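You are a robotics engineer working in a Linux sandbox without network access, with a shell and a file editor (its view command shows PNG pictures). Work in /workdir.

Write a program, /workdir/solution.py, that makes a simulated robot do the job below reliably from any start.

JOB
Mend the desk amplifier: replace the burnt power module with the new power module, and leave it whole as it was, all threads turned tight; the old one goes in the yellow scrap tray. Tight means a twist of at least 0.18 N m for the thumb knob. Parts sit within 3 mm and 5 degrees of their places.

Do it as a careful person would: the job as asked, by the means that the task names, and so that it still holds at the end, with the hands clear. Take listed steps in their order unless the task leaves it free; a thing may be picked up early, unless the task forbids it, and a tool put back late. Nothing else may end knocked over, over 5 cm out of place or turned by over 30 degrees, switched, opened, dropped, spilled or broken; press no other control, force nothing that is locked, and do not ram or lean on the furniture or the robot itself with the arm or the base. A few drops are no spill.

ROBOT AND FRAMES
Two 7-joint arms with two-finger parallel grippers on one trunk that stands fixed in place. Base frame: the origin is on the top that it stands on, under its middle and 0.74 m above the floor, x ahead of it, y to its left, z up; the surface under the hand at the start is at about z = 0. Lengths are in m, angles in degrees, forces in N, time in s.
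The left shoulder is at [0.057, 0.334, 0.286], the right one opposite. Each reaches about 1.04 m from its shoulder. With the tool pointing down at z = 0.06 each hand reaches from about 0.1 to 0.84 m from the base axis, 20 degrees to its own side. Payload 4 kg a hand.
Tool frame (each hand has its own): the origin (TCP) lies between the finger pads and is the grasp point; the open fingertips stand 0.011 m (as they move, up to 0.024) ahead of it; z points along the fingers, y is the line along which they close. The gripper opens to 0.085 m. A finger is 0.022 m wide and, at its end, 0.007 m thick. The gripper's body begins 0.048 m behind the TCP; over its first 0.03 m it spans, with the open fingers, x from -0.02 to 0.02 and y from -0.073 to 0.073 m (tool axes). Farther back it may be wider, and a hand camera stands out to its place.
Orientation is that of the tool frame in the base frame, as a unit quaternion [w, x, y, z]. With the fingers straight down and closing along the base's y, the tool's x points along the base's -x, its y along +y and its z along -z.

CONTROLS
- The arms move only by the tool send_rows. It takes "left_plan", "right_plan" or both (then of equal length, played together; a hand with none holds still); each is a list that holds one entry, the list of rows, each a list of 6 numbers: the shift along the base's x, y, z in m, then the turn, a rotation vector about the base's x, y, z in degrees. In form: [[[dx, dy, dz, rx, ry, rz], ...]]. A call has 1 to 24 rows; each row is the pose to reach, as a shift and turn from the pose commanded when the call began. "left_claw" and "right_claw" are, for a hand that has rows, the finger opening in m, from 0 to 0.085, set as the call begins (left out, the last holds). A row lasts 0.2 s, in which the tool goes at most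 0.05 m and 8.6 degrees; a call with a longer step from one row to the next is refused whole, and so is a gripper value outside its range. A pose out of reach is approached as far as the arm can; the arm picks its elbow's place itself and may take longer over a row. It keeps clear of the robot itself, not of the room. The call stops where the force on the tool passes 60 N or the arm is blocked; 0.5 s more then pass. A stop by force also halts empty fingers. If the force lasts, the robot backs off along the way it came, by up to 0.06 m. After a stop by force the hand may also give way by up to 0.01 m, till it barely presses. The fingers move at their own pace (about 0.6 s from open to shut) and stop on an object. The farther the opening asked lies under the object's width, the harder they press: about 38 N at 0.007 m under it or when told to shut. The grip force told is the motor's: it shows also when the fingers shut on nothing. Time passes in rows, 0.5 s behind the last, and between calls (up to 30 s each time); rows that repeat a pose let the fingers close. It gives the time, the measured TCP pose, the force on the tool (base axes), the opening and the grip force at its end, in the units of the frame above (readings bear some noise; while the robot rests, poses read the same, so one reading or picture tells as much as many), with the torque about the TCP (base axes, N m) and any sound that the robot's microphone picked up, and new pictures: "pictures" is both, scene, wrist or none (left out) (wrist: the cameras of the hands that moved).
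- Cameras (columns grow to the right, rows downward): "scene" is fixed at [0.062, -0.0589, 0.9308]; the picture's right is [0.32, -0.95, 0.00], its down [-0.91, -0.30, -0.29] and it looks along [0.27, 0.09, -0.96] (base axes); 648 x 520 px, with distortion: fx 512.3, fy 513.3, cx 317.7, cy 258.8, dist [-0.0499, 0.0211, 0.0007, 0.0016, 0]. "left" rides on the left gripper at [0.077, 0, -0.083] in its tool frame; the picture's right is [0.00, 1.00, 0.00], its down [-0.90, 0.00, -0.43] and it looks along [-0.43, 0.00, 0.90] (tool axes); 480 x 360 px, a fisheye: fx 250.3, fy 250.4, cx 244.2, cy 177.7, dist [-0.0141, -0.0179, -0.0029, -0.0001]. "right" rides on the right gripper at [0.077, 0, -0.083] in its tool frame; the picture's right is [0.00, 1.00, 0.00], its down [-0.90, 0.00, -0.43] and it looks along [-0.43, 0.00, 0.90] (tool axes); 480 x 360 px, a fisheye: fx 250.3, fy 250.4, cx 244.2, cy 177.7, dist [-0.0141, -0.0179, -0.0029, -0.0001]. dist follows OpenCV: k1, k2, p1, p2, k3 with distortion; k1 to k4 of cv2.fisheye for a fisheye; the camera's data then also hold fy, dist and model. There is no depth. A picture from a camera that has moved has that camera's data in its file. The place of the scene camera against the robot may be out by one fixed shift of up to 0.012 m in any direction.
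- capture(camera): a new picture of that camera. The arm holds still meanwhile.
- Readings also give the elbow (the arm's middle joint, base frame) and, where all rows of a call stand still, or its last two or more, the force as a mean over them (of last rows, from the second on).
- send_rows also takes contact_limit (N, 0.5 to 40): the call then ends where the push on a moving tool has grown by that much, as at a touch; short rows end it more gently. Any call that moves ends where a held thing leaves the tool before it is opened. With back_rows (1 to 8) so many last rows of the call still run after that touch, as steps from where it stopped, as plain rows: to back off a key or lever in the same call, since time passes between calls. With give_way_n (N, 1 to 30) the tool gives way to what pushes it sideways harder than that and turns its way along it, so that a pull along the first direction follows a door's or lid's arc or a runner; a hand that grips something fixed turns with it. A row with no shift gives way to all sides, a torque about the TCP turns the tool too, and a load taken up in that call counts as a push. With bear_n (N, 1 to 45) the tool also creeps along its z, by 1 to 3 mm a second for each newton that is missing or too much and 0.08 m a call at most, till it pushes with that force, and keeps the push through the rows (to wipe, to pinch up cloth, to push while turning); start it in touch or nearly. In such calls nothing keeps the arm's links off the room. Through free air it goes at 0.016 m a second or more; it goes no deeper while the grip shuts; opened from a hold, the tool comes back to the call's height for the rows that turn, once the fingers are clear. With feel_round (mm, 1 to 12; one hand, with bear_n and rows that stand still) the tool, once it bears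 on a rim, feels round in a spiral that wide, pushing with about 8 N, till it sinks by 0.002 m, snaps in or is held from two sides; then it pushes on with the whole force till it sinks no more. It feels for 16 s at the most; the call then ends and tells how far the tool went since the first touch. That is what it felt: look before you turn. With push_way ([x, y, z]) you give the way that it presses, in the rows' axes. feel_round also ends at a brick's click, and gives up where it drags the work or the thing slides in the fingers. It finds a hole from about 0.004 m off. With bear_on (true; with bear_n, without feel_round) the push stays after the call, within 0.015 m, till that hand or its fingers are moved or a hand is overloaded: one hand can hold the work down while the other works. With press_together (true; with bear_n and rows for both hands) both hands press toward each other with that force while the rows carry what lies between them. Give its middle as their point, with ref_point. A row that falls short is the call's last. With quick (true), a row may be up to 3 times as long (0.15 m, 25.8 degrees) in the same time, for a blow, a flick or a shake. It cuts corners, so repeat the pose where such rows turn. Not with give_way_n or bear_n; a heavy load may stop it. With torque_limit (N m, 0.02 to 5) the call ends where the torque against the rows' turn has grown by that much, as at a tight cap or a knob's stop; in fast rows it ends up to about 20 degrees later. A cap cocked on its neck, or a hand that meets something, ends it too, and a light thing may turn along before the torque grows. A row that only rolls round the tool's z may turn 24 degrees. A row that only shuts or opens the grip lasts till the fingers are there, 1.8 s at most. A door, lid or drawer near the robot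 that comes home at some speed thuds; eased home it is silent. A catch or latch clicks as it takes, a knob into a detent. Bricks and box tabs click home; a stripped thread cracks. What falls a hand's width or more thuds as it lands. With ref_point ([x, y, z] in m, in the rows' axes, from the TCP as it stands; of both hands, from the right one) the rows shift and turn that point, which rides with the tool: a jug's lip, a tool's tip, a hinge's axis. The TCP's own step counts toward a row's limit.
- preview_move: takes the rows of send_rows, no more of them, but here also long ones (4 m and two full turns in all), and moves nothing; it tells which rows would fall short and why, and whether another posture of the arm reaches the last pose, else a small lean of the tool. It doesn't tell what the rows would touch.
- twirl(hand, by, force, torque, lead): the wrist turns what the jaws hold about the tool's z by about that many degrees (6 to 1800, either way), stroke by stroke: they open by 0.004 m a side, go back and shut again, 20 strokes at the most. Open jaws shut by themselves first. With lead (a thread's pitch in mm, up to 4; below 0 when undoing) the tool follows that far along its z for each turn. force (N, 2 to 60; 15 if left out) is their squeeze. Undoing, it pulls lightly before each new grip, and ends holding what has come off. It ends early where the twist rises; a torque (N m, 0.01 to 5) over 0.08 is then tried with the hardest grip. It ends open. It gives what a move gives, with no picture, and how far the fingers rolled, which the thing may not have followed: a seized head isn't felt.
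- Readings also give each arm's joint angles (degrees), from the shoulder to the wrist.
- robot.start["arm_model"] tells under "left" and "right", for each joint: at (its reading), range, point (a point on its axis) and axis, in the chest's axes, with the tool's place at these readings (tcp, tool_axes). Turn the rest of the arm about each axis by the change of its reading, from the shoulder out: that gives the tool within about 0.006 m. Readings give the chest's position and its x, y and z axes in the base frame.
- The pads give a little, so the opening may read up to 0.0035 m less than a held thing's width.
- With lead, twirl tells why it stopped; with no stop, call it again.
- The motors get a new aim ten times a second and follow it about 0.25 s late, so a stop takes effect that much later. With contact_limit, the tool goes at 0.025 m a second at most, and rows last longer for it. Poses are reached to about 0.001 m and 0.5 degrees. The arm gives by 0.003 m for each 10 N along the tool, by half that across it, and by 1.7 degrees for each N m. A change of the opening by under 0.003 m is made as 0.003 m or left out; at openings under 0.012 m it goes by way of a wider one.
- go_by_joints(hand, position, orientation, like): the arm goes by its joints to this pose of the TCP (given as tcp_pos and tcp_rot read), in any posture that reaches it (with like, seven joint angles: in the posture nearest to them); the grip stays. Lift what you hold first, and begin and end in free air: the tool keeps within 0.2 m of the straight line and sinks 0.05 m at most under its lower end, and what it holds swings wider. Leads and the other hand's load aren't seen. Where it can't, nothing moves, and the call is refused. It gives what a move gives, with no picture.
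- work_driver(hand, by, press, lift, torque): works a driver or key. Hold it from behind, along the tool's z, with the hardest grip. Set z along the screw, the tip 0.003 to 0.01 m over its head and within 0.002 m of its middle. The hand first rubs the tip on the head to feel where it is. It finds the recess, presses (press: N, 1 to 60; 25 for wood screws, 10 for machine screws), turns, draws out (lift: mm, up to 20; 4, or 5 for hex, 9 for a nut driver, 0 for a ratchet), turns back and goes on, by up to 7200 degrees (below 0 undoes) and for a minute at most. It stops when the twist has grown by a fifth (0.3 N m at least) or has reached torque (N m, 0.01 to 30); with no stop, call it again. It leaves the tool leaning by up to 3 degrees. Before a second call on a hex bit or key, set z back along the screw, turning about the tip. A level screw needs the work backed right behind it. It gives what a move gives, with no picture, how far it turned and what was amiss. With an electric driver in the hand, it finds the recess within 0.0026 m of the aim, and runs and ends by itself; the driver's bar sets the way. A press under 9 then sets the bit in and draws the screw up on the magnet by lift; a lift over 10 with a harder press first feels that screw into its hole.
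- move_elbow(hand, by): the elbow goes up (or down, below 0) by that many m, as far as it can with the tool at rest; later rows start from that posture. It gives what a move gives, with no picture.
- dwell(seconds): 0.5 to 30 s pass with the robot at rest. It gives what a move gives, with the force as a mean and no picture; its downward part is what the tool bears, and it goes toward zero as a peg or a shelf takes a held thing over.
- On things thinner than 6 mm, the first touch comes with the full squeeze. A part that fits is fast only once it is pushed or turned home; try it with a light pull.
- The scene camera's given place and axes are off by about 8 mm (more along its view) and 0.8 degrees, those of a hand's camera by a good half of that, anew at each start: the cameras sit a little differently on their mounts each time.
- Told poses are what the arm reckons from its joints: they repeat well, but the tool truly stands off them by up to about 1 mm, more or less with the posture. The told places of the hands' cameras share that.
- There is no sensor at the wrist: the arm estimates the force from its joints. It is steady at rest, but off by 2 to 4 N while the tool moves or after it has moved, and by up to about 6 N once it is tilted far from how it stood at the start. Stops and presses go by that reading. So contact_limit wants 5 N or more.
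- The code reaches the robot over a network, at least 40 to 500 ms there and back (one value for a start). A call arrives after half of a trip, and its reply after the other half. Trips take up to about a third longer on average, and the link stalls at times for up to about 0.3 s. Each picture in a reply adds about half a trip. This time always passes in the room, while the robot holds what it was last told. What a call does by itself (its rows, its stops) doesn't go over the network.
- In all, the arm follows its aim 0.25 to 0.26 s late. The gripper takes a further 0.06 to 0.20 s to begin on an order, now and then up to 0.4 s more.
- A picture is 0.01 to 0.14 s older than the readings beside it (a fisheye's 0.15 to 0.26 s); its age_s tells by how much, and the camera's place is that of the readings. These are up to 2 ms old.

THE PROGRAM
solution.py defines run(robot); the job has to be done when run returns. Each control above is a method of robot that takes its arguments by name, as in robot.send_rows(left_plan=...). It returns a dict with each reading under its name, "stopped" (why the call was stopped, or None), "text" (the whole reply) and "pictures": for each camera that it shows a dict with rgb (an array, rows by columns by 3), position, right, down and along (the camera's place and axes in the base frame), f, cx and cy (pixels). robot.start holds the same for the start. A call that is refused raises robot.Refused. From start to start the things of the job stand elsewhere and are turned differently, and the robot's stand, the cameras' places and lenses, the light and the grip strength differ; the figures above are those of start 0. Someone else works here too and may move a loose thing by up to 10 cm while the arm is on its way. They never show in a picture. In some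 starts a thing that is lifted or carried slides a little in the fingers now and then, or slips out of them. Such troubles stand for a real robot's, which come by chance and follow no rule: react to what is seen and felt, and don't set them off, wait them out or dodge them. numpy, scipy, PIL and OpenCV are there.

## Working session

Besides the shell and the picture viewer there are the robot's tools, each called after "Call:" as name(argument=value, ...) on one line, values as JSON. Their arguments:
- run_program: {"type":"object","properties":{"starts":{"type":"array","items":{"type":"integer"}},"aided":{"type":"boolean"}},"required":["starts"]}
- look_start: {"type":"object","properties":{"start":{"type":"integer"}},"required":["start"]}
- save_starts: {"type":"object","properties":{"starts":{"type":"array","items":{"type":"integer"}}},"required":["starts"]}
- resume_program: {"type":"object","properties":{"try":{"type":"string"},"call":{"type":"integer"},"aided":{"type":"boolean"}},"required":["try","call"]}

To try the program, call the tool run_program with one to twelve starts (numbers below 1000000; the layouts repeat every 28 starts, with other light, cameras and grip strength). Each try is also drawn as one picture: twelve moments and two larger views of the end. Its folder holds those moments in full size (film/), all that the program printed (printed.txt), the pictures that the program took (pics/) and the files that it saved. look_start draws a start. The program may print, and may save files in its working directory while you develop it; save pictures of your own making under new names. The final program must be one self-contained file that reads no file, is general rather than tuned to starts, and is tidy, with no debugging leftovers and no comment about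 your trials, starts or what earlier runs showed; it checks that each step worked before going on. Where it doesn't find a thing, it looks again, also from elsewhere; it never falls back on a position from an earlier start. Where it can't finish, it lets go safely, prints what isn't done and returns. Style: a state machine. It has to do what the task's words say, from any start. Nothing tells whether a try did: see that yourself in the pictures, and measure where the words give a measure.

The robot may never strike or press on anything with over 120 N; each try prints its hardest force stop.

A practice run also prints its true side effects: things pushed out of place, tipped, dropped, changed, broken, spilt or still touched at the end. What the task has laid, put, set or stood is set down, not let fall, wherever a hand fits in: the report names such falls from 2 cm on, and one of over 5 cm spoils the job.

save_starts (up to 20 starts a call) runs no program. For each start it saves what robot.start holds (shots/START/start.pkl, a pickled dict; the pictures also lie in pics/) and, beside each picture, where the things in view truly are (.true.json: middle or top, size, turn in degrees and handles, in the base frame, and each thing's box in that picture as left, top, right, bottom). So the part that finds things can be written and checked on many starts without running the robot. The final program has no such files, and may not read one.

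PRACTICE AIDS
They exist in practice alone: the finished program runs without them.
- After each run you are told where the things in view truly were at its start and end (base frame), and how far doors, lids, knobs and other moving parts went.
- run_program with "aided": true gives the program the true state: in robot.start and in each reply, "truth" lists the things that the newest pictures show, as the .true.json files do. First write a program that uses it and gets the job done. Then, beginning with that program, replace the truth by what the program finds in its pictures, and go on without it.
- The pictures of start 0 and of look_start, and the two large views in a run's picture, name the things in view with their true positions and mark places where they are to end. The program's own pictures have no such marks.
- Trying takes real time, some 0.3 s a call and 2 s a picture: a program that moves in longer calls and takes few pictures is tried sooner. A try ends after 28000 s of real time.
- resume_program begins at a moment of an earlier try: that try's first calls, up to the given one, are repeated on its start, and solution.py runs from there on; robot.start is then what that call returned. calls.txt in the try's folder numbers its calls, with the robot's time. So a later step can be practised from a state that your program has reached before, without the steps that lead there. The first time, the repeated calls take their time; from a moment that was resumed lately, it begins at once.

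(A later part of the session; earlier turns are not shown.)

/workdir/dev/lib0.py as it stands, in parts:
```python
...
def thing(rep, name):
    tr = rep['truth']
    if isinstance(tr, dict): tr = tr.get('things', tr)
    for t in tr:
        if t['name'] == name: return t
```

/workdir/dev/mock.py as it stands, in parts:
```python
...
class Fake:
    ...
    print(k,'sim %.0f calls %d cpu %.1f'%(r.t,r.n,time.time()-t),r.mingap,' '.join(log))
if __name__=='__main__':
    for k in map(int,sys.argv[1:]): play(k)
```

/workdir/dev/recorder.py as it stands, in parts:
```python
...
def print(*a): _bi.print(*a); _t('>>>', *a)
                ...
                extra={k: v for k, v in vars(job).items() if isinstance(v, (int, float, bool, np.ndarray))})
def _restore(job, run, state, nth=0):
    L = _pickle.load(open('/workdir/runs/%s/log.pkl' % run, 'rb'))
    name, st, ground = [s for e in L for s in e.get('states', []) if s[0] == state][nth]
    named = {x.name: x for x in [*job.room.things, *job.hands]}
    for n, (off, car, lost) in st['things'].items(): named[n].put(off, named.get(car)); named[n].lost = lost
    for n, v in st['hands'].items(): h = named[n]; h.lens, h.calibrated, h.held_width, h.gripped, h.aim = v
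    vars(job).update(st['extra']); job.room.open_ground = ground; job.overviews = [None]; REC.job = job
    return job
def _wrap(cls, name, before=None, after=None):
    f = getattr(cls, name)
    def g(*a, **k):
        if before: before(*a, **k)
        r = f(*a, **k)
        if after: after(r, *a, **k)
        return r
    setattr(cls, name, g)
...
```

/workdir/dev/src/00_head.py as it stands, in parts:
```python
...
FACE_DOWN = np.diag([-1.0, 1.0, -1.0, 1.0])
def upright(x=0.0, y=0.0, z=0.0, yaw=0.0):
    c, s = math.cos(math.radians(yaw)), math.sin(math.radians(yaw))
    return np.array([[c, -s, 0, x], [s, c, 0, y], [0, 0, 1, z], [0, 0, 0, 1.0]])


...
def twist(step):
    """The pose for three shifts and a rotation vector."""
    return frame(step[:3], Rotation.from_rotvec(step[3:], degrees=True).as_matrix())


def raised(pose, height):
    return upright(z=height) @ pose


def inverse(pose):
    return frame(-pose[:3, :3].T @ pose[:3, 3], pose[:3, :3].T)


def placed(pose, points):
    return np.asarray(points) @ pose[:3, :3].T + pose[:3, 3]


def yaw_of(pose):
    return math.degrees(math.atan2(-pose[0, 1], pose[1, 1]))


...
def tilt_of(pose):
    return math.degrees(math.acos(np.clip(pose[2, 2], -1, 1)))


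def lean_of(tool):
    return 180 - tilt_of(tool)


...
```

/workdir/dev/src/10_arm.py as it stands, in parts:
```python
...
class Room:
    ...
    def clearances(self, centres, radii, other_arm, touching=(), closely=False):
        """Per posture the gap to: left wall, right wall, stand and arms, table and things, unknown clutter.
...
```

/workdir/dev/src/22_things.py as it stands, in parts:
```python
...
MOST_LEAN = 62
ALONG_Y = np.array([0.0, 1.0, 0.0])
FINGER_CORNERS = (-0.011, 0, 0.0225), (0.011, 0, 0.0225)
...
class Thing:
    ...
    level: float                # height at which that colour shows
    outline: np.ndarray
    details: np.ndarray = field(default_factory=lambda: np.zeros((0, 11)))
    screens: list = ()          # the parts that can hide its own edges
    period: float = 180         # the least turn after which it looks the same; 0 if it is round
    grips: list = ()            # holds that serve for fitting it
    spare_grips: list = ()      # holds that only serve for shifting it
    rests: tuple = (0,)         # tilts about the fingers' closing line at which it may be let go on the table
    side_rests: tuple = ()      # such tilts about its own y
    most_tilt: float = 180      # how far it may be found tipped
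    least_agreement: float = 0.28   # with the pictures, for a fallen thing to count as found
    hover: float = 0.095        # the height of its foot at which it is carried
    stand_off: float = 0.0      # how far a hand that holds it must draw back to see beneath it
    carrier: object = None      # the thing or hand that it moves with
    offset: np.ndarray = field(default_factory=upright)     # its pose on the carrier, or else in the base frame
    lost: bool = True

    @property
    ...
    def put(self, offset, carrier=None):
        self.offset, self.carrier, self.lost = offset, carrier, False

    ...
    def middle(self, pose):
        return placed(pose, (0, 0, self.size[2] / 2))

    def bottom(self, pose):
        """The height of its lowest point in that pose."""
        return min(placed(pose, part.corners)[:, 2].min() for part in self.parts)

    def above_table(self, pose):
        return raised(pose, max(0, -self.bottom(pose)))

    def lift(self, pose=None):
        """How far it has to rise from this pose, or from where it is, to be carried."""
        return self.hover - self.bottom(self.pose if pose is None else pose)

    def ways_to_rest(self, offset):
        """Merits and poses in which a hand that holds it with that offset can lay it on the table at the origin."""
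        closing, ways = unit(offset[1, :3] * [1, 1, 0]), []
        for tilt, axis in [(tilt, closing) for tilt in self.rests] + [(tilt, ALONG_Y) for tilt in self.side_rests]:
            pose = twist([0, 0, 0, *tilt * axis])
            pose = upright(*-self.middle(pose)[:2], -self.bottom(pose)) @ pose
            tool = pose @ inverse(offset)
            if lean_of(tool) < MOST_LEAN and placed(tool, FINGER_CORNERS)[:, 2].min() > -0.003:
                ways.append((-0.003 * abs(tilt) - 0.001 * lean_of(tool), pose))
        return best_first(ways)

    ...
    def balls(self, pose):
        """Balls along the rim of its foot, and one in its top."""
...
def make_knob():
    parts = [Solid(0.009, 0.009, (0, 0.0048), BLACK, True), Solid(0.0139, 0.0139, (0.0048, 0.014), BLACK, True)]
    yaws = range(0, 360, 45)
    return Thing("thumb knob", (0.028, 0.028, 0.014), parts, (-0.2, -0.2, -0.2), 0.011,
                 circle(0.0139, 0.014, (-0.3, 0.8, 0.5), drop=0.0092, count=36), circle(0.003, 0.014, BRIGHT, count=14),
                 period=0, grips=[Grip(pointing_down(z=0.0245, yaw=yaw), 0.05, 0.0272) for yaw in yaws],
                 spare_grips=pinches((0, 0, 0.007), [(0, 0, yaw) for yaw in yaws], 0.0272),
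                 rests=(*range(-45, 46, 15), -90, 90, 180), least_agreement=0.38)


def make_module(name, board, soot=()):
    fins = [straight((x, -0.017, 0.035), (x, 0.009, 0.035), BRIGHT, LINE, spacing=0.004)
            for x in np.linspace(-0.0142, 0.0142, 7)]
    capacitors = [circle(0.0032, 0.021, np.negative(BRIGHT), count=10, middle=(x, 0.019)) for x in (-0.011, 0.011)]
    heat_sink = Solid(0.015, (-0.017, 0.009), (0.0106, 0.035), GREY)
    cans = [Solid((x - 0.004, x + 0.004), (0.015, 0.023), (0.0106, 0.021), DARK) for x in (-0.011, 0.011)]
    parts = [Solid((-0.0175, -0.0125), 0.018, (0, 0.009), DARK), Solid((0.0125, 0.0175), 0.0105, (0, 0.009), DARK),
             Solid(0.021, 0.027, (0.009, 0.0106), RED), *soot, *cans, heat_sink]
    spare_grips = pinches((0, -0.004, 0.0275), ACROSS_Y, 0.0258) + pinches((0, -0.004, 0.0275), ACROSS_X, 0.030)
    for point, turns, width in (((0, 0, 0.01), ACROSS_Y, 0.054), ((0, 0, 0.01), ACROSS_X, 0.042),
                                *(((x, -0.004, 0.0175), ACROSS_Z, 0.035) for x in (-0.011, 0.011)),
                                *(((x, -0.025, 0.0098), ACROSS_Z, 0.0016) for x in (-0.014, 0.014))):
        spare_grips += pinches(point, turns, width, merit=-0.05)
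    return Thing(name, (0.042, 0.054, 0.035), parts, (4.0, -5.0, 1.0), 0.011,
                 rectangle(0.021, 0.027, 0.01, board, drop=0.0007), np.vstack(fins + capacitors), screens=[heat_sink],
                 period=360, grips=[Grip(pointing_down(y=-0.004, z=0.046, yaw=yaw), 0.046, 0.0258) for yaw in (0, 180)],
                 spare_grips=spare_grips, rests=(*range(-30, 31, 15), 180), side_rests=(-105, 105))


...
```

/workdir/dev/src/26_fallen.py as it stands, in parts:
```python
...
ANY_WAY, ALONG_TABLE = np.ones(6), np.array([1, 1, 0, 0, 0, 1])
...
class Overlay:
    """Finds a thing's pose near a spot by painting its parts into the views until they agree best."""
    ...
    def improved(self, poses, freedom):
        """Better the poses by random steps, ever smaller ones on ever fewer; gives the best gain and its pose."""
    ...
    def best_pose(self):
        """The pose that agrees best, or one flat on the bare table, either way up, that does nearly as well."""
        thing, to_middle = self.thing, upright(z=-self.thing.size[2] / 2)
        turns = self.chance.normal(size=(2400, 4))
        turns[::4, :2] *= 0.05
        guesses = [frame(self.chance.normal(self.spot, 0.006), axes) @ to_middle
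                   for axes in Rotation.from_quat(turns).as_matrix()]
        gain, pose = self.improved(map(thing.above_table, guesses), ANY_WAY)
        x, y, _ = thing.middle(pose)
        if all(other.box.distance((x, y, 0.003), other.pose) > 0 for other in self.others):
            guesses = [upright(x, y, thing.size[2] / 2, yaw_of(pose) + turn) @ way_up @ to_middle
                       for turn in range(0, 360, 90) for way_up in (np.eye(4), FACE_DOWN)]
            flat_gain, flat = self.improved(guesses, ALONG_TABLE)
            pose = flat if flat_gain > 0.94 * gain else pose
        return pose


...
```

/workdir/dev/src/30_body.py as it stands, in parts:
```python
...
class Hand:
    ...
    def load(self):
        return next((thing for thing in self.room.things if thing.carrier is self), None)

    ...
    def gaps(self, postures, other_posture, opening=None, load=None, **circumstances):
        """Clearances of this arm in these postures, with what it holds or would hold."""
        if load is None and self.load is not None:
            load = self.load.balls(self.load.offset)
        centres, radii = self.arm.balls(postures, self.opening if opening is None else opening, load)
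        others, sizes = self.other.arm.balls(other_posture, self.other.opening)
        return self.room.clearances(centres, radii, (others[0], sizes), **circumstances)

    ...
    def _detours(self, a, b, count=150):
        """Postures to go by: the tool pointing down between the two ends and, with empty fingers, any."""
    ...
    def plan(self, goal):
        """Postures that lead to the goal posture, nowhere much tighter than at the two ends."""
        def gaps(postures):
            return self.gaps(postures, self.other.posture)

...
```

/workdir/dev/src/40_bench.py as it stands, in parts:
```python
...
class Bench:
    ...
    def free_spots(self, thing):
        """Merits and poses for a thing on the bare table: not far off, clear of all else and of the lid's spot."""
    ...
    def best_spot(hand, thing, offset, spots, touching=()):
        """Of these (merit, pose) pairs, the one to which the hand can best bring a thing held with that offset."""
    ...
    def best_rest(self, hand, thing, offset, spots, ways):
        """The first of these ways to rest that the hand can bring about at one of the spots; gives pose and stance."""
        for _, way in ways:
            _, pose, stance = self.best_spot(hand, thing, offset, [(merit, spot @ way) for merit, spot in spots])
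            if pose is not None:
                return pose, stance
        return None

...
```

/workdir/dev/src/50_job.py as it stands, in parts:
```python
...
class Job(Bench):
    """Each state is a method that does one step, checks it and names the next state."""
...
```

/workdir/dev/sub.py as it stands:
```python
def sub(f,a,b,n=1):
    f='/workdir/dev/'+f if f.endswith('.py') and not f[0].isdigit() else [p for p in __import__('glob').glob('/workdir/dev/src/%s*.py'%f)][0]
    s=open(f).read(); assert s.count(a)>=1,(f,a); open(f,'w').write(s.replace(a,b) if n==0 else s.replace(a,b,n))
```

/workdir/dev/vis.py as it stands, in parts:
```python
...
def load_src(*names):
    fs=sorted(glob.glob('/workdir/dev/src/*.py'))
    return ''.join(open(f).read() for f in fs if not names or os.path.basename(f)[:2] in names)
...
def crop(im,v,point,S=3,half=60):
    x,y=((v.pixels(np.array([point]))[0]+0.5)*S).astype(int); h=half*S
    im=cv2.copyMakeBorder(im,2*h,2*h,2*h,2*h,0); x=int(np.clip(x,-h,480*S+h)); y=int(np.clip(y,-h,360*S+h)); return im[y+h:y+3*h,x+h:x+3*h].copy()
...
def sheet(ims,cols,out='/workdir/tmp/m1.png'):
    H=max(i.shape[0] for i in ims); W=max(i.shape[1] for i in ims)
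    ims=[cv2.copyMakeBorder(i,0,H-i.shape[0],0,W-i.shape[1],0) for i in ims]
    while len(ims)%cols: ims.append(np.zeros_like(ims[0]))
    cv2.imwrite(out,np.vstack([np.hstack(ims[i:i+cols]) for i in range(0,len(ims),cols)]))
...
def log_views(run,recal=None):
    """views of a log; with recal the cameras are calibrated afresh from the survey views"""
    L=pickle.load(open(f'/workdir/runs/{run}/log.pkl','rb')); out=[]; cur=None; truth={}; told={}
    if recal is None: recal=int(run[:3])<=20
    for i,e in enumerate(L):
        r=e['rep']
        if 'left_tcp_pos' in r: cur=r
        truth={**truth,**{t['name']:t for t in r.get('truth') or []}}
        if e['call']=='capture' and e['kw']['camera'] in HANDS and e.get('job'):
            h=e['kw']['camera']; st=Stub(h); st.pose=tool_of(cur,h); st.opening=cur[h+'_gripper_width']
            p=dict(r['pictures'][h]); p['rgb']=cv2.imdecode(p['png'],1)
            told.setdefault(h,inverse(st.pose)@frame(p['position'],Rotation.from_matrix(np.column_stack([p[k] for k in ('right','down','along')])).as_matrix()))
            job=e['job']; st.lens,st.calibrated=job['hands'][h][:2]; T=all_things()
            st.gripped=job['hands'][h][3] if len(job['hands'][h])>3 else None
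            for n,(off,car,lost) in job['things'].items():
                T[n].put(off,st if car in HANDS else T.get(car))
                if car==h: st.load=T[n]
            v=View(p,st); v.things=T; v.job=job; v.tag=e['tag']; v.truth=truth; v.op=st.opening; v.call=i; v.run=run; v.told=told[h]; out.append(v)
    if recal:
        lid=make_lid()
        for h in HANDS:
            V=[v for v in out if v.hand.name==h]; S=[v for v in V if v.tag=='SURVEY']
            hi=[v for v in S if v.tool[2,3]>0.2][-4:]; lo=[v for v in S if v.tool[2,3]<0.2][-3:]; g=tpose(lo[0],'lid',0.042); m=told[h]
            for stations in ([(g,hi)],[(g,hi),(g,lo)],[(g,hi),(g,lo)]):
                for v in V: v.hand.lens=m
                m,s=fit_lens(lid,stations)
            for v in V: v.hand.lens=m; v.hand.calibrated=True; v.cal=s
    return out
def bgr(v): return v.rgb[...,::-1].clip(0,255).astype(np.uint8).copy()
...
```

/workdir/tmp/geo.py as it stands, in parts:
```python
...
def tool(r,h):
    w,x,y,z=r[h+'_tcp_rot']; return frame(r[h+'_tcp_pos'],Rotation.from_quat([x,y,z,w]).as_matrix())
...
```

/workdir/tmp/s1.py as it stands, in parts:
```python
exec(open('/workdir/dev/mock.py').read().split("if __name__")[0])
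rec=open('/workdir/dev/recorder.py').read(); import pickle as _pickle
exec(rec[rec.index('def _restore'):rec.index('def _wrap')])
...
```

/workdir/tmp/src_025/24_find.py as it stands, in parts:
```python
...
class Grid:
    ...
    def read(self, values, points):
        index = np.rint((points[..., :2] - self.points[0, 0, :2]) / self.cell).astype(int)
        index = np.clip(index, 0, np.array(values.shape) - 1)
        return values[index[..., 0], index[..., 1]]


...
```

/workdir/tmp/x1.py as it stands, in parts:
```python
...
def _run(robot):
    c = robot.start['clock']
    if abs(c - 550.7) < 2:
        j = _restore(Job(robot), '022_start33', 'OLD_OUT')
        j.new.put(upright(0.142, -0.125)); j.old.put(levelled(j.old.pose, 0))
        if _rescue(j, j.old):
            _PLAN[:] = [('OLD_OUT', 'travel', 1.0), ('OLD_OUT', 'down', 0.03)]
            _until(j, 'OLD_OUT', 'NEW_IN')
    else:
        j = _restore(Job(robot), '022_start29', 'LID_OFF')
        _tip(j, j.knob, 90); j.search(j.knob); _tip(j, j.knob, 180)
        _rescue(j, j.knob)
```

```bash
cd /workdir; grep -v "track" runs/035_start33/trace.txt | cut -c1-220 | head -22;  grep -v "track" runs/036_start29/trace.txt | cut -c1-220
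```

```text
[0 551s]   search burnt module
[8 568s]   fallen burnt module 4 agree 0.65 [ 0.21  -0.004  0.03 ] tilt 110 bottom 0.0074 ('err', array([ 1.3, -1.3,  0. ]), 'tilt', 110)
[8 568s]   fallen burnt module 4 agree 0.65 [ 0.21  -0.004  0.03 ] tilt 110 bottom 0.0077 ('err', array([ 1.5, -1.4,  0.5]), 'tilt', 110)
[16 610s]   fallen burnt module 4 agree 0.62 [ 0.211 -0.004  0.03 ] tilt 111 bottom 0.0085 ('err', array([ 2.3, -1.1,  0.5]), 'tilt', 110)
[16 610s]   pick burnt module right (0.2160 -0.0197 0.0367) y-77.3 t69.2 err(17.9 3.2 37.7) -150 tilt 110 grip (0.0299 -0.0018 0.0175) y-0.0 t90.0 lean 21 w35 gap 0.006
[27 642s]   load burnt module s0.34 slid [-0.  -0.1 -5.1] [-0. -0.  0.] err(16.2 3.8 39.8) -153 tilt 106
[28 646s]   set_down burnt module (0.2574 -0.1285 0.0235) y-150.0 t75.0 tilt 105 lean 21
[31 655s]   contact 8 z 0.0504 load z 0.0245 [0.7, 0.6, 0.1]
>>>   .. the burnt module was let go before it stood upright
[33 658s]   search burnt module
[44 683s]   fallen burnt module 4 agree 0.66 [ 0.271 -0.119  0.019] tilt 104 bottom 0.0000 ('err', array([ 0. , -1.8,  0.1]), 'tilt', 103)
[44 683s]   fallen burnt module 4 agree 0.56 [ 0.271 -0.12   0.022] tilt 106 bottom 0.0000 ('err', array([ 0.5, -2.8,  2.7]), 'tilt', 103)
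[52 730s]   fallen burnt module 4 agree 0.67 [ 0.271 -0.119  0.02 ] tilt 104 bottom 0.0000 ('err', array([ 0.3, -1.6,  1. ]), 'tilt', 103)
[52 730s]   pick burnt module left (0.2566 -0.1271 0.0242) y-149.3 t76.1 err(17.6 1.3 30.2) 180 tilt 103 grip (0.0188 -0.0040 0.0345) y180.0 t90.0 lean 14 w26 gap 0.007
[60 761s]   load burnt module s0.79 slid [ 0.2 -0.1 -5. ] [-0.1 -2.3  0.1] err(16.3 0.6 33.9) 174 tilt 103
>>>   .. the left arm has no free way
>>>   .. the left arm has no free way
>>>   .. the left arm has no free way
>>>   .. the left arm has no free way
>>>   .. the left arm has no free way
>>>   .. the left arm has no free way
>>>   .. the left arm has no free way
[0 321s]   pick thumb knob left (0.3075 -0.1795 0.0000) y-0.0 t0.0 err(-0.5 0.5 0.0) -0 tilt 0 grip (-0.0082 0.0000 0.0251) y-0.0 t45.0 lean 45 w27 gap 0.010
[15 355s]   load thumb knob s0.56 slid [ 0.  -0.  -0.3] [ 0.  -0.8 -0. ] err(-1.1 -0.6 0.3) 0 tilt 0
[17 363s]   set_down thumb knob (0.1459 -0.1765 0.0139) y-30.0 t90.0 tilt 90 lean 46
[20 371s]   contact 8 z 0.0240 load z 0.0163 [1.1, 0.5, -1.1]
>>> tipped: the thumb knob was let go before it stood upright
[22 375s]   search thumb knob
[31 395s]   fallen thumb knob 4 agree 0.71 [ 0.157 -0.175  0.013] tilt 62 bottom 0.0000 ('err', array([ 0.9, -1.9, -0.9]), 'tilt', 90)
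[39 426s]   fallen thumb knob 4 agree 0.72 [ 0.158 -0.175  0.013] tilt 56 bottom 0.0000 ('err', array([ 1.8, -2.3, -1.4]), 'tilt', 90)
>>> tipped: no hand can get at the thumb knob
[39 426s]   search thumb knob
[48 453s]   fallen thumb knob 4 agree 0.71 [ 0.157 -0.175  0.013] tilt 63 bottom 0.0000 ('err', array([ 1.1, -1.9, -0.7]), 'tilt', 90)
[56 486s]   fallen thumb knob 4 agree 0.72 [ 0.157 -0.175  0.013] tilt 56 bottom 0.0000 ('err', array([ 1.4, -2. , -1.4]), 'tilt', 90)
[56 486s]   pick thumb knob left (0.1518 -0.1733 0.0087) y162.8 t55.9 err(3.9 1.5 12.7) -0 tilt 90 grip (0.0048 -0.0000 0.0250) y180.0 t15.0 lean 41 w27 gap 0.010
[64 508s]   load thumb knob s0.25 slid [-0.   0.  -1.7] [ 0.  -0.1 -0. ] err(2.9 0.1 13.2) -0 tilt 90
[65 517s]   set_down thumb knob (0.2720 -0.1560 0.0000) y-60.0 t0.0 tilt 0 lean 15
[68 525s]   contact 8 z 0.0309 load z 0.0050 [-0.6, -1.1, 1.2]
>>>   .. the thumb knob was shifted to where it can be gripped
[72 530s]   search thumb knob
[80 555s]   fallen thumb knob 4 agree 0.90 [ 0.277 -0.169  0.007] tilt 0 bottom 0.0000 ('err', array([ 0.2, -0.6,  0. ]), 'tilt', 0)
[88 588s]   fallen thumb knob 4 agree 0.89 [ 0.277 -0.168  0.007] tilt 0 bottom 0.0000 ('err', array([ 0.3, -0.4,  0. ]), 'tilt', 0)
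calls 89 clock 588.2 real 280
```

```bash
cd /workdir && cat > tmp/a.py <<'EOF'
exec(open('/workdir/dev/sub.py').read())
sub('22', '''    side_rests: tuple = ()      # such tilts about its own y
''', '''    sides: tuple = ()           # tilts about its own y at which it lies on a side
''')
sub('22', 'for tilt in self.side_rests]', 'for tilt in self.sides]')
sub('22', 'side_rests=(-105, 105)', 'sides=(-103, 103)')
sub('22', '-90, 90, 180), least', '-90, 90, 180), sides=(90,), least')
sub('22', '''            if lean_of(tool) < MOST_LEAN and placed(tool, FINGER_CORNERS)[:, 2].min() > -0.003:
''', '''            fingers_level = abs(tool[2, 1]) < 0.35
            if lean_of(tool) < MOST_LEAN and fingers_level and placed(tool, FINGER_CORNERS)[:, 2].min() > -0.003:
''')
sub('22', '''    def above_table(self, pose):
        return raised(pose, max(0, -self.bottom(pose)))
''', '''    def above_table(self, pose):
        return raised(pose, max(0, -self.bottom(pose)))

    def lying(self, tilt, axis=ALONG_Y):
        """Its pose with that tilt, on the table and with its middle above the origin."""
        pose = twist([0, 0, 0, *tilt * axis])
        return upright(*-self.middle(pose)[:2], -self.bottom(pose)) @ pose
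''')
sub('22', '''            pose = twist([0, 0, 0, *tilt * axis])
            pose = upright(*-self.middle(pose)[:2], -self.bottom(pose)) @ pose
            tool''', '''            pose = self.lying(tilt, axis)
            tool''')
sub('26', '''or one flat on the bare table, either way up, that does nearly as well."""''', '''or one at rest on the bare table that does nearly as well."""''')
sub('26', '''            guesses = [upright(x, y, thing.size[2] / 2, yaw_of(pose) + turn) @ way_up @ to_middle
                       for turn in range(0, 360, 90) for way_up in (np.eye(4), FACE_DOWN)]
            flat_gain, flat = self.improved(guesses, ALONG_TABLE)
            pose = flat if flat_gain > 0.94 * gain else pose
''', '''            guesses = [upright(x, y, 0, yaw_of(pose) + turn) @ thing.lying(tilt)
                       for turn in range(0, 360, 90) for tilt in (0, 180, *thing.sides)]
            resting_gain, resting = self.improved(guesses, ALONG_TABLE)
            pose = resting if resting_gain > 0.94 * gain else pose
''')
EOF
python3 tmp/a.py; awk 'length > 120 {print FILENAME": "FNR": "length}' dev/src/*.py
cat > tmp/b.py <<'EOF'
exec(open('/workdir/dev/vis.py').read()); exec(load_src('26'))
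import time
V=log_views('036_start29')
for lo,hi in ((22,31),(31,39),(48,56)):
    S=[v for v in V if lo<v.call<=hi]; T=S[0].things; k=T['thumb knob']; others=[t for t in T.values() if t is not k and not (t.lost and 0)]
    O=Overlay(k,S,np.array([0.157,-0.174,0.014]),others); im=O.improved
    def rec(p,f):
        r=im(p,f); print('   gain %.0f tilt %.0f'%(r[0],tilt_of(r[1])),k.middle(r[1])); return r
    O.improved=rec; p=O.best_pose(); print(len(S),tilt_of(p))
sheet([crop(cv2.resize(bgr(v),None,fx=5,fy=5,interpolation=cv2.INTER_CUBIC),v,(0.157,-0.174,0.014),5,36) for v in S],4)
EOF
python3 tmp/b.py
cat > tmp/a.py <<'EOF'
exec(open('/workdir/dev/mock.py').read().split("if __name__")[0])
rec=open('/workdir/dev/recorder.py').read(); import pickle as _pickle
exec(rec[rec.index('def _restore'):rec.index('def _wrap')])
class REC: pass
r=Fake(5); j=r.job=_restore(Job(r),'022_start33','OLD_OUT')
L=pickle.load(open('runs/035_start33/log.pkl','rb'))
e=[e for e in L if e.get('job')][-1]; named={x.name:x for x in [*j.room.things,*j.hands]}
for n,(off,car,lost) in e['job']['things'].items(): named[n].put(off,named.get(car))
j.link.reply=[e['rep'] for e in L if 'left_tcp_pos' in e['rep']][-1]
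h=j.hands[0]; t=h.load; print(h.posture,h.other.posture, h.pose)
pose,st=j.best_rest(h,t,t.offset,j.free_spots(t),t.ways_to_rest(t.offset)); print(pose,st,lean_of(pose@inverse(t.offset)))
print(h.gaps(np.linspace(h.posture,st.posture,15),h.other.posture))
vias=h._detours(h.posture,st.posture); print(len(vias)); print(h.gaps(vias,h.other.posture)[:10])
EOF
python3 tmp/a.py
```

```text
   gain 2938 tilt 64 [ 0.1566 -0.1751  0.0133]
   gain 2865 tilt 90 [ 0.1558 -0.1737  0.0139]
4 89.99999999999999
   gain 3241 tilt 56 [ 0.1577 -0.1749  0.0127]
   gain 2973 tilt 90 [ 0.1561 -0.1735  0.0139]
4 56.04473748839564
   gain 3272 tilt 57 [ 0.1573 -0.1749  0.0129]
   gain 3014 tilt 90 [ 0.1559 -0.1736  0.0139]
4 57.28603402608165
[ 51.2  34.5  -3.2  95.9 -16.3  49.4 106.6] [  3.1 -25.    0.   69.9   1.1  70.1  61.7] [[-0.843 -0.507 -0.182  0.287]
 [-0.482  0.861 -0.162 -0.104]
 [ 0.239 -0.049 -0.97   0.129]
 [ 0.     0.     0.     1.   ]]
[[ 0.866  0.    -0.5    0.245]
 [ 0.     1.     0.001 -0.132]
 [ 0.5   -0.001  0.866  0.009]
 [ 0.     0.     0.     1.   ]] Stance(merit=np.float64(0.03086249855947097), gap=np.float64(0.010076920800864534), posture=array([ 46.481,  63.37 ,   0.032,  58.931, -38.766, 101.993, -38.813])) 57.72788571305034
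[[ 0.21   0.295  0.063  0.04   0.077]
 [ 0.217  0.282  0.063  0.044  0.078]
 [ 0.224  0.266  0.063  0.04   0.082]
 [ 0.23   0.253  0.063  0.039  0.081]
 [ 0.236  0.243  0.063  0.041  0.076]
 [ 0.242  0.235  0.063  0.046  0.068]
 [ 0.248  0.231  0.063  0.049  0.056]
 [ 0.253  0.23   0.063  0.046  0.049]
 [ 0.258  0.233  0.063  0.045  0.039]
 [ 0.262  0.237  0.063  0.046  0.033]
 [ 0.266  0.243  0.063  0.048  0.023]
 [ 0.27   0.245  0.063  0.052  0.013]
 [ 0.274  0.248  0.063  0.046  0.003]
 [ 0.277  0.244  0.063  0.041 -0.008]
 [ 0.28   0.243  0.063  0.039 -0.019]]
149
[[ 0.219  0.295  0.063  0.188 -0.034]
 [ 0.24   0.211  0.063  0.098  0.113]
 [ 0.273  0.2    0.063  0.07   0.077]
 [ 0.277  0.232  0.063  0.15  -0.043]
 [ 0.213  0.275  0.063  0.06   0.139]
 [ 0.256  0.194  0.063  0.112  0.171]
 [ 0.238  0.245  0.063  0.094  0.11 ]
 [ 0.259  0.159  0.063  0.134  0.139]
 [ 0.19   0.285  0.063  0.076  0.102]
 [ 0.237  0.244  0.063  0.082  0.143]]
```

```bash
cd /workdir && cat >> tmp/a.py <<'EOF'
print(h.plan(st.posture))
spots=j.free_spots(t)
for m,way in t.ways_to_rest(t.offset):
    _,pose,st=j.best_spot(h,t,t.offset,[(mm,s@way) for mm,s in spots]); print(m,tilt_of(way),lean_of(way@inverse(t.offset)),st)
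# clutter gaps in ordinary runs
for run in sorted(glob.glob('runs/02[27]_start*')):
    L=pickle.load(open(run+'/log.pkl','rb')); G=[s[2] for e in L for s in e.get('states',[]) if s[2] is not None][-1]; j.room.open_ground=G; worst=(1,)
    for i,e in enumerate(L):
        r=e['rep']
        if 'left_tcp_pos' in r and e['tag']!='SURVEY' and e['tag']:
            for h in j.hands:
                c,rad=h.arm.balls(np.array(r[h.name+'_joint angles']),0.05); g=j.room.clearances(c,rad,(np.zeros((1,3))+9,np.ones(1)))[0,4]
                worst=min(worst,(round(g,3),i,e['tag']))
    print(run[5:],worst,end='; ')
EOF
python3 tmp/a.py | tail -12
```

```text
 [ 0.273  0.2    0.063  0.07   0.077]
 [ 0.277  0.232  0.063  0.15  -0.043]
 [ 0.213  0.275  0.063  0.06   0.139]
 [ 0.256  0.194  0.063  0.112  0.171]
 [ 0.238  0.245  0.063  0.094  0.11 ]
 [ 0.259  0.159  0.063  0.134  0.139]
 [ 0.19   0.285  0.063  0.076  0.102]
 [ 0.237  0.244  0.063  0.082  0.143]]
[array([ 46.481,  63.37 ,   0.032,  58.931, -38.766, 101.993, -38.813])]
-0.14772788571305034 29.999999999999993 57.72788571305034 Stance(merit=np.float64(0.03086249855947097), gap=np.float64(0.010076920800864534), posture=array([ 46.481,  63.37 ,   0.032,  58.931, -38.766, 101.993, -38.813]))
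-0.3242724094568814 103.0 15.272409456881434 Stance(merit=np.float64(0.16852458066176748), gap=np.float64(0.011131576381044516), posture=array([ 58.555,  41.202,   0.019,  83.748, -14.577,  63.824, 128.8  ]))
022_start11 (np.float64(0.046), 195, 'KNOB_ON'); 022_start16 (np.float64(0.068), 72, 'LID_OFF'); 022_start21 (np.float64(0.026), 85, 'OLD_OUT'); 022_start28 (np.float64(0.077), 54, 'KNOB_OFF'); 022_start29 (np.float64(0.049), 160, 'KNOB_ON'); 022_start30 (np.float64(0.038), 185, 'KNOB_ON'); 022_start31 (np.float64(0.02), 166, 'KNOB_ON'); 022_start32 (np.float64(0.024), 163, 'KNOB_ON'); 022_start33 (np.float64(0.033), 163, 'KNOB_ON'); 022_start34 (np.float64(0.026), 55, 'KNOB_OFF'); 022_start35 (np.float64(0.074), 100, 'OLD_OUT'); 022_start9 (np.float64(0.037), 120, 'NEW_IN'); 027_start36 (np.float64(0.034), 167, 'KNOB_ON'); 027_start37 (np.float64(0.019), 366, 'NEW_IN'); 027_start38 (np.float64(0.073), 165, 'KNOB_ON'); 027_start42 (np.float64(0.037), 82, 'OLD_OUT'); 027_start53 (np.float64(0.035), 52, 'KNOB_OFF'); 027_start58 (np.float64(0.036), 56, 'LID_OFF'); 
```

View /workdir/tmp/m1.png

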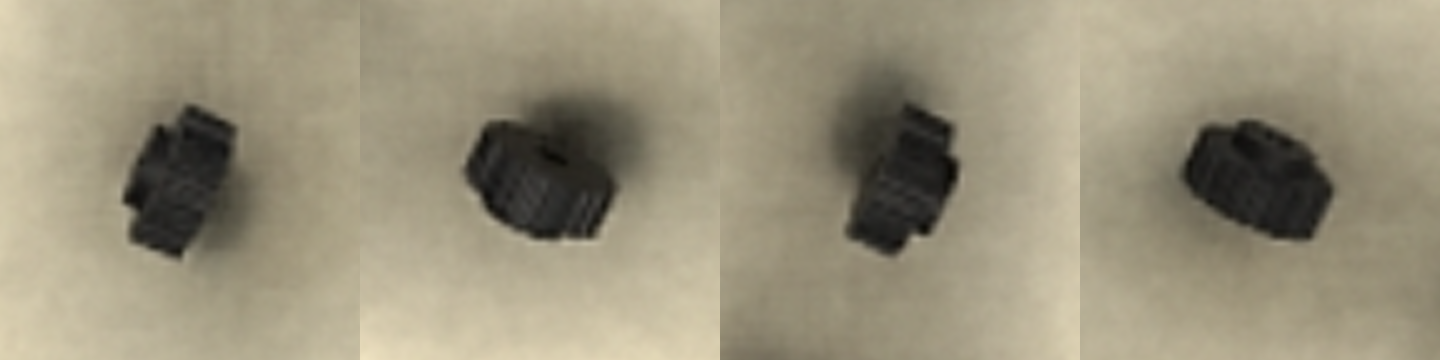

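```bash
cd /workdir && sed -i 's/resting_gain > 0.94/resting_gain > 0.88/' dev/src/26_fallen.py && cat > tmp/a.py <<'EOF'
exec(open('/workdir/dev/mock.py').read().split("if __name__")[0])
rec=open('/workdir/dev/recorder.py').read(); import pickle as _pickle
exec(rec[rec.index('def _restore'):rec.index('def _wrap')])
class REC: pass
L=pickle.load(open('runs/035_start33/log.pkl','rb'))
r=Fake(5); r.start=L[0]['rep']; j=r.job=_restore(Job(r),'022_start33','OLD_OUT')
e=[e for e in L if e.get('job')][-1]; named={x.name:x for x in [*j.room.things,*j.hands]}
for n,(off,car,lost) in e['job']['things'].items(): named[n].put(off,named.get(car))
j.link.reply=[e['rep'] for e in L if 'left_tcp_pos' in e['rep']][-1]
h=j.hands[0]; t=h.load; print(h.posture,h.other.posture, h.pose)
pose,st=j.best_rest(h,t,t.offset,j.free_spots(t),t.ways_to_rest(t.offset)); print(pose,st,lean_of(pose@inverse(t.offset)))
print(h.gaps(np.linspace(h.posture,st.posture,15),h.other.posture))
print(h.plan(st.posture))
EOF
python3 tmp/a.py
```

```text
[ 51.2  34.5  -3.2  95.9 -16.3  49.4 106.6] [  3.1 -25.    0.   69.9   1.1  70.1  61.7] [[-0.843 -0.507 -0.182  0.287]
 [-0.482  0.861 -0.162 -0.104]
 [ 0.239 -0.049 -0.97   0.129]
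 [ 0.     0.     0.     1.   ]]
[[-0.75   0.5    0.433  0.12 ]
 [-0.433 -0.866  0.249  0.2  ]
 [ 0.5   -0.001  0.866  0.009]
 [ 0.     0.     0.     1.   ]] Stance(merit=np.float64(0.039474004838497556), gap=np.float64(0.010047435796646416), posture=array([145.202,  41.021,  31.156, 134.811,  14.249,  58.21 ,  25.352])) 57.72788571305034
[[ 0.21   0.296  0.063  0.04   0.077]
 [ 0.225  0.297  0.063  0.006  0.112]
 [ 0.239  0.301  0.063 -0.008  0.119]
 [ 0.25   0.307  0.063 -0.019  0.079]
 [ 0.259  0.305  0.039 -0.035  0.043]
 [ 0.266  0.307  0.023 -0.026  0.025]
 [ 0.27   0.314  0.006 -0.011  0.01 ]
 [ 0.271  0.324 -0.021 -0.006 -0.023]
 [ 0.269  0.338 -0.029  0.009 -0.025]
 [ 0.264  0.354 -0.019  0.021 -0.019]
 [ 0.256  0.374 -0.045  0.03  -0.008]
 [ 0.245  0.395 -0.078  0.038 -0.01 ]
 [ 0.232  0.419 -0.052  0.05  -0.006]
 [ 0.216  0.444 -0.02   0.062 -0.01 ]
 [ 0.197  0.47   0.01   0.074 -0.018]]Traceback (most recent call last):
  File "/workdir/tmp/a.py", line 13, in <module>
    print(h.plan(st.posture))
          ~~~~~~^^^^^^^^^^^^
  File "<string>", line 1180, in plan
Trouble: the left arm has no free way
```

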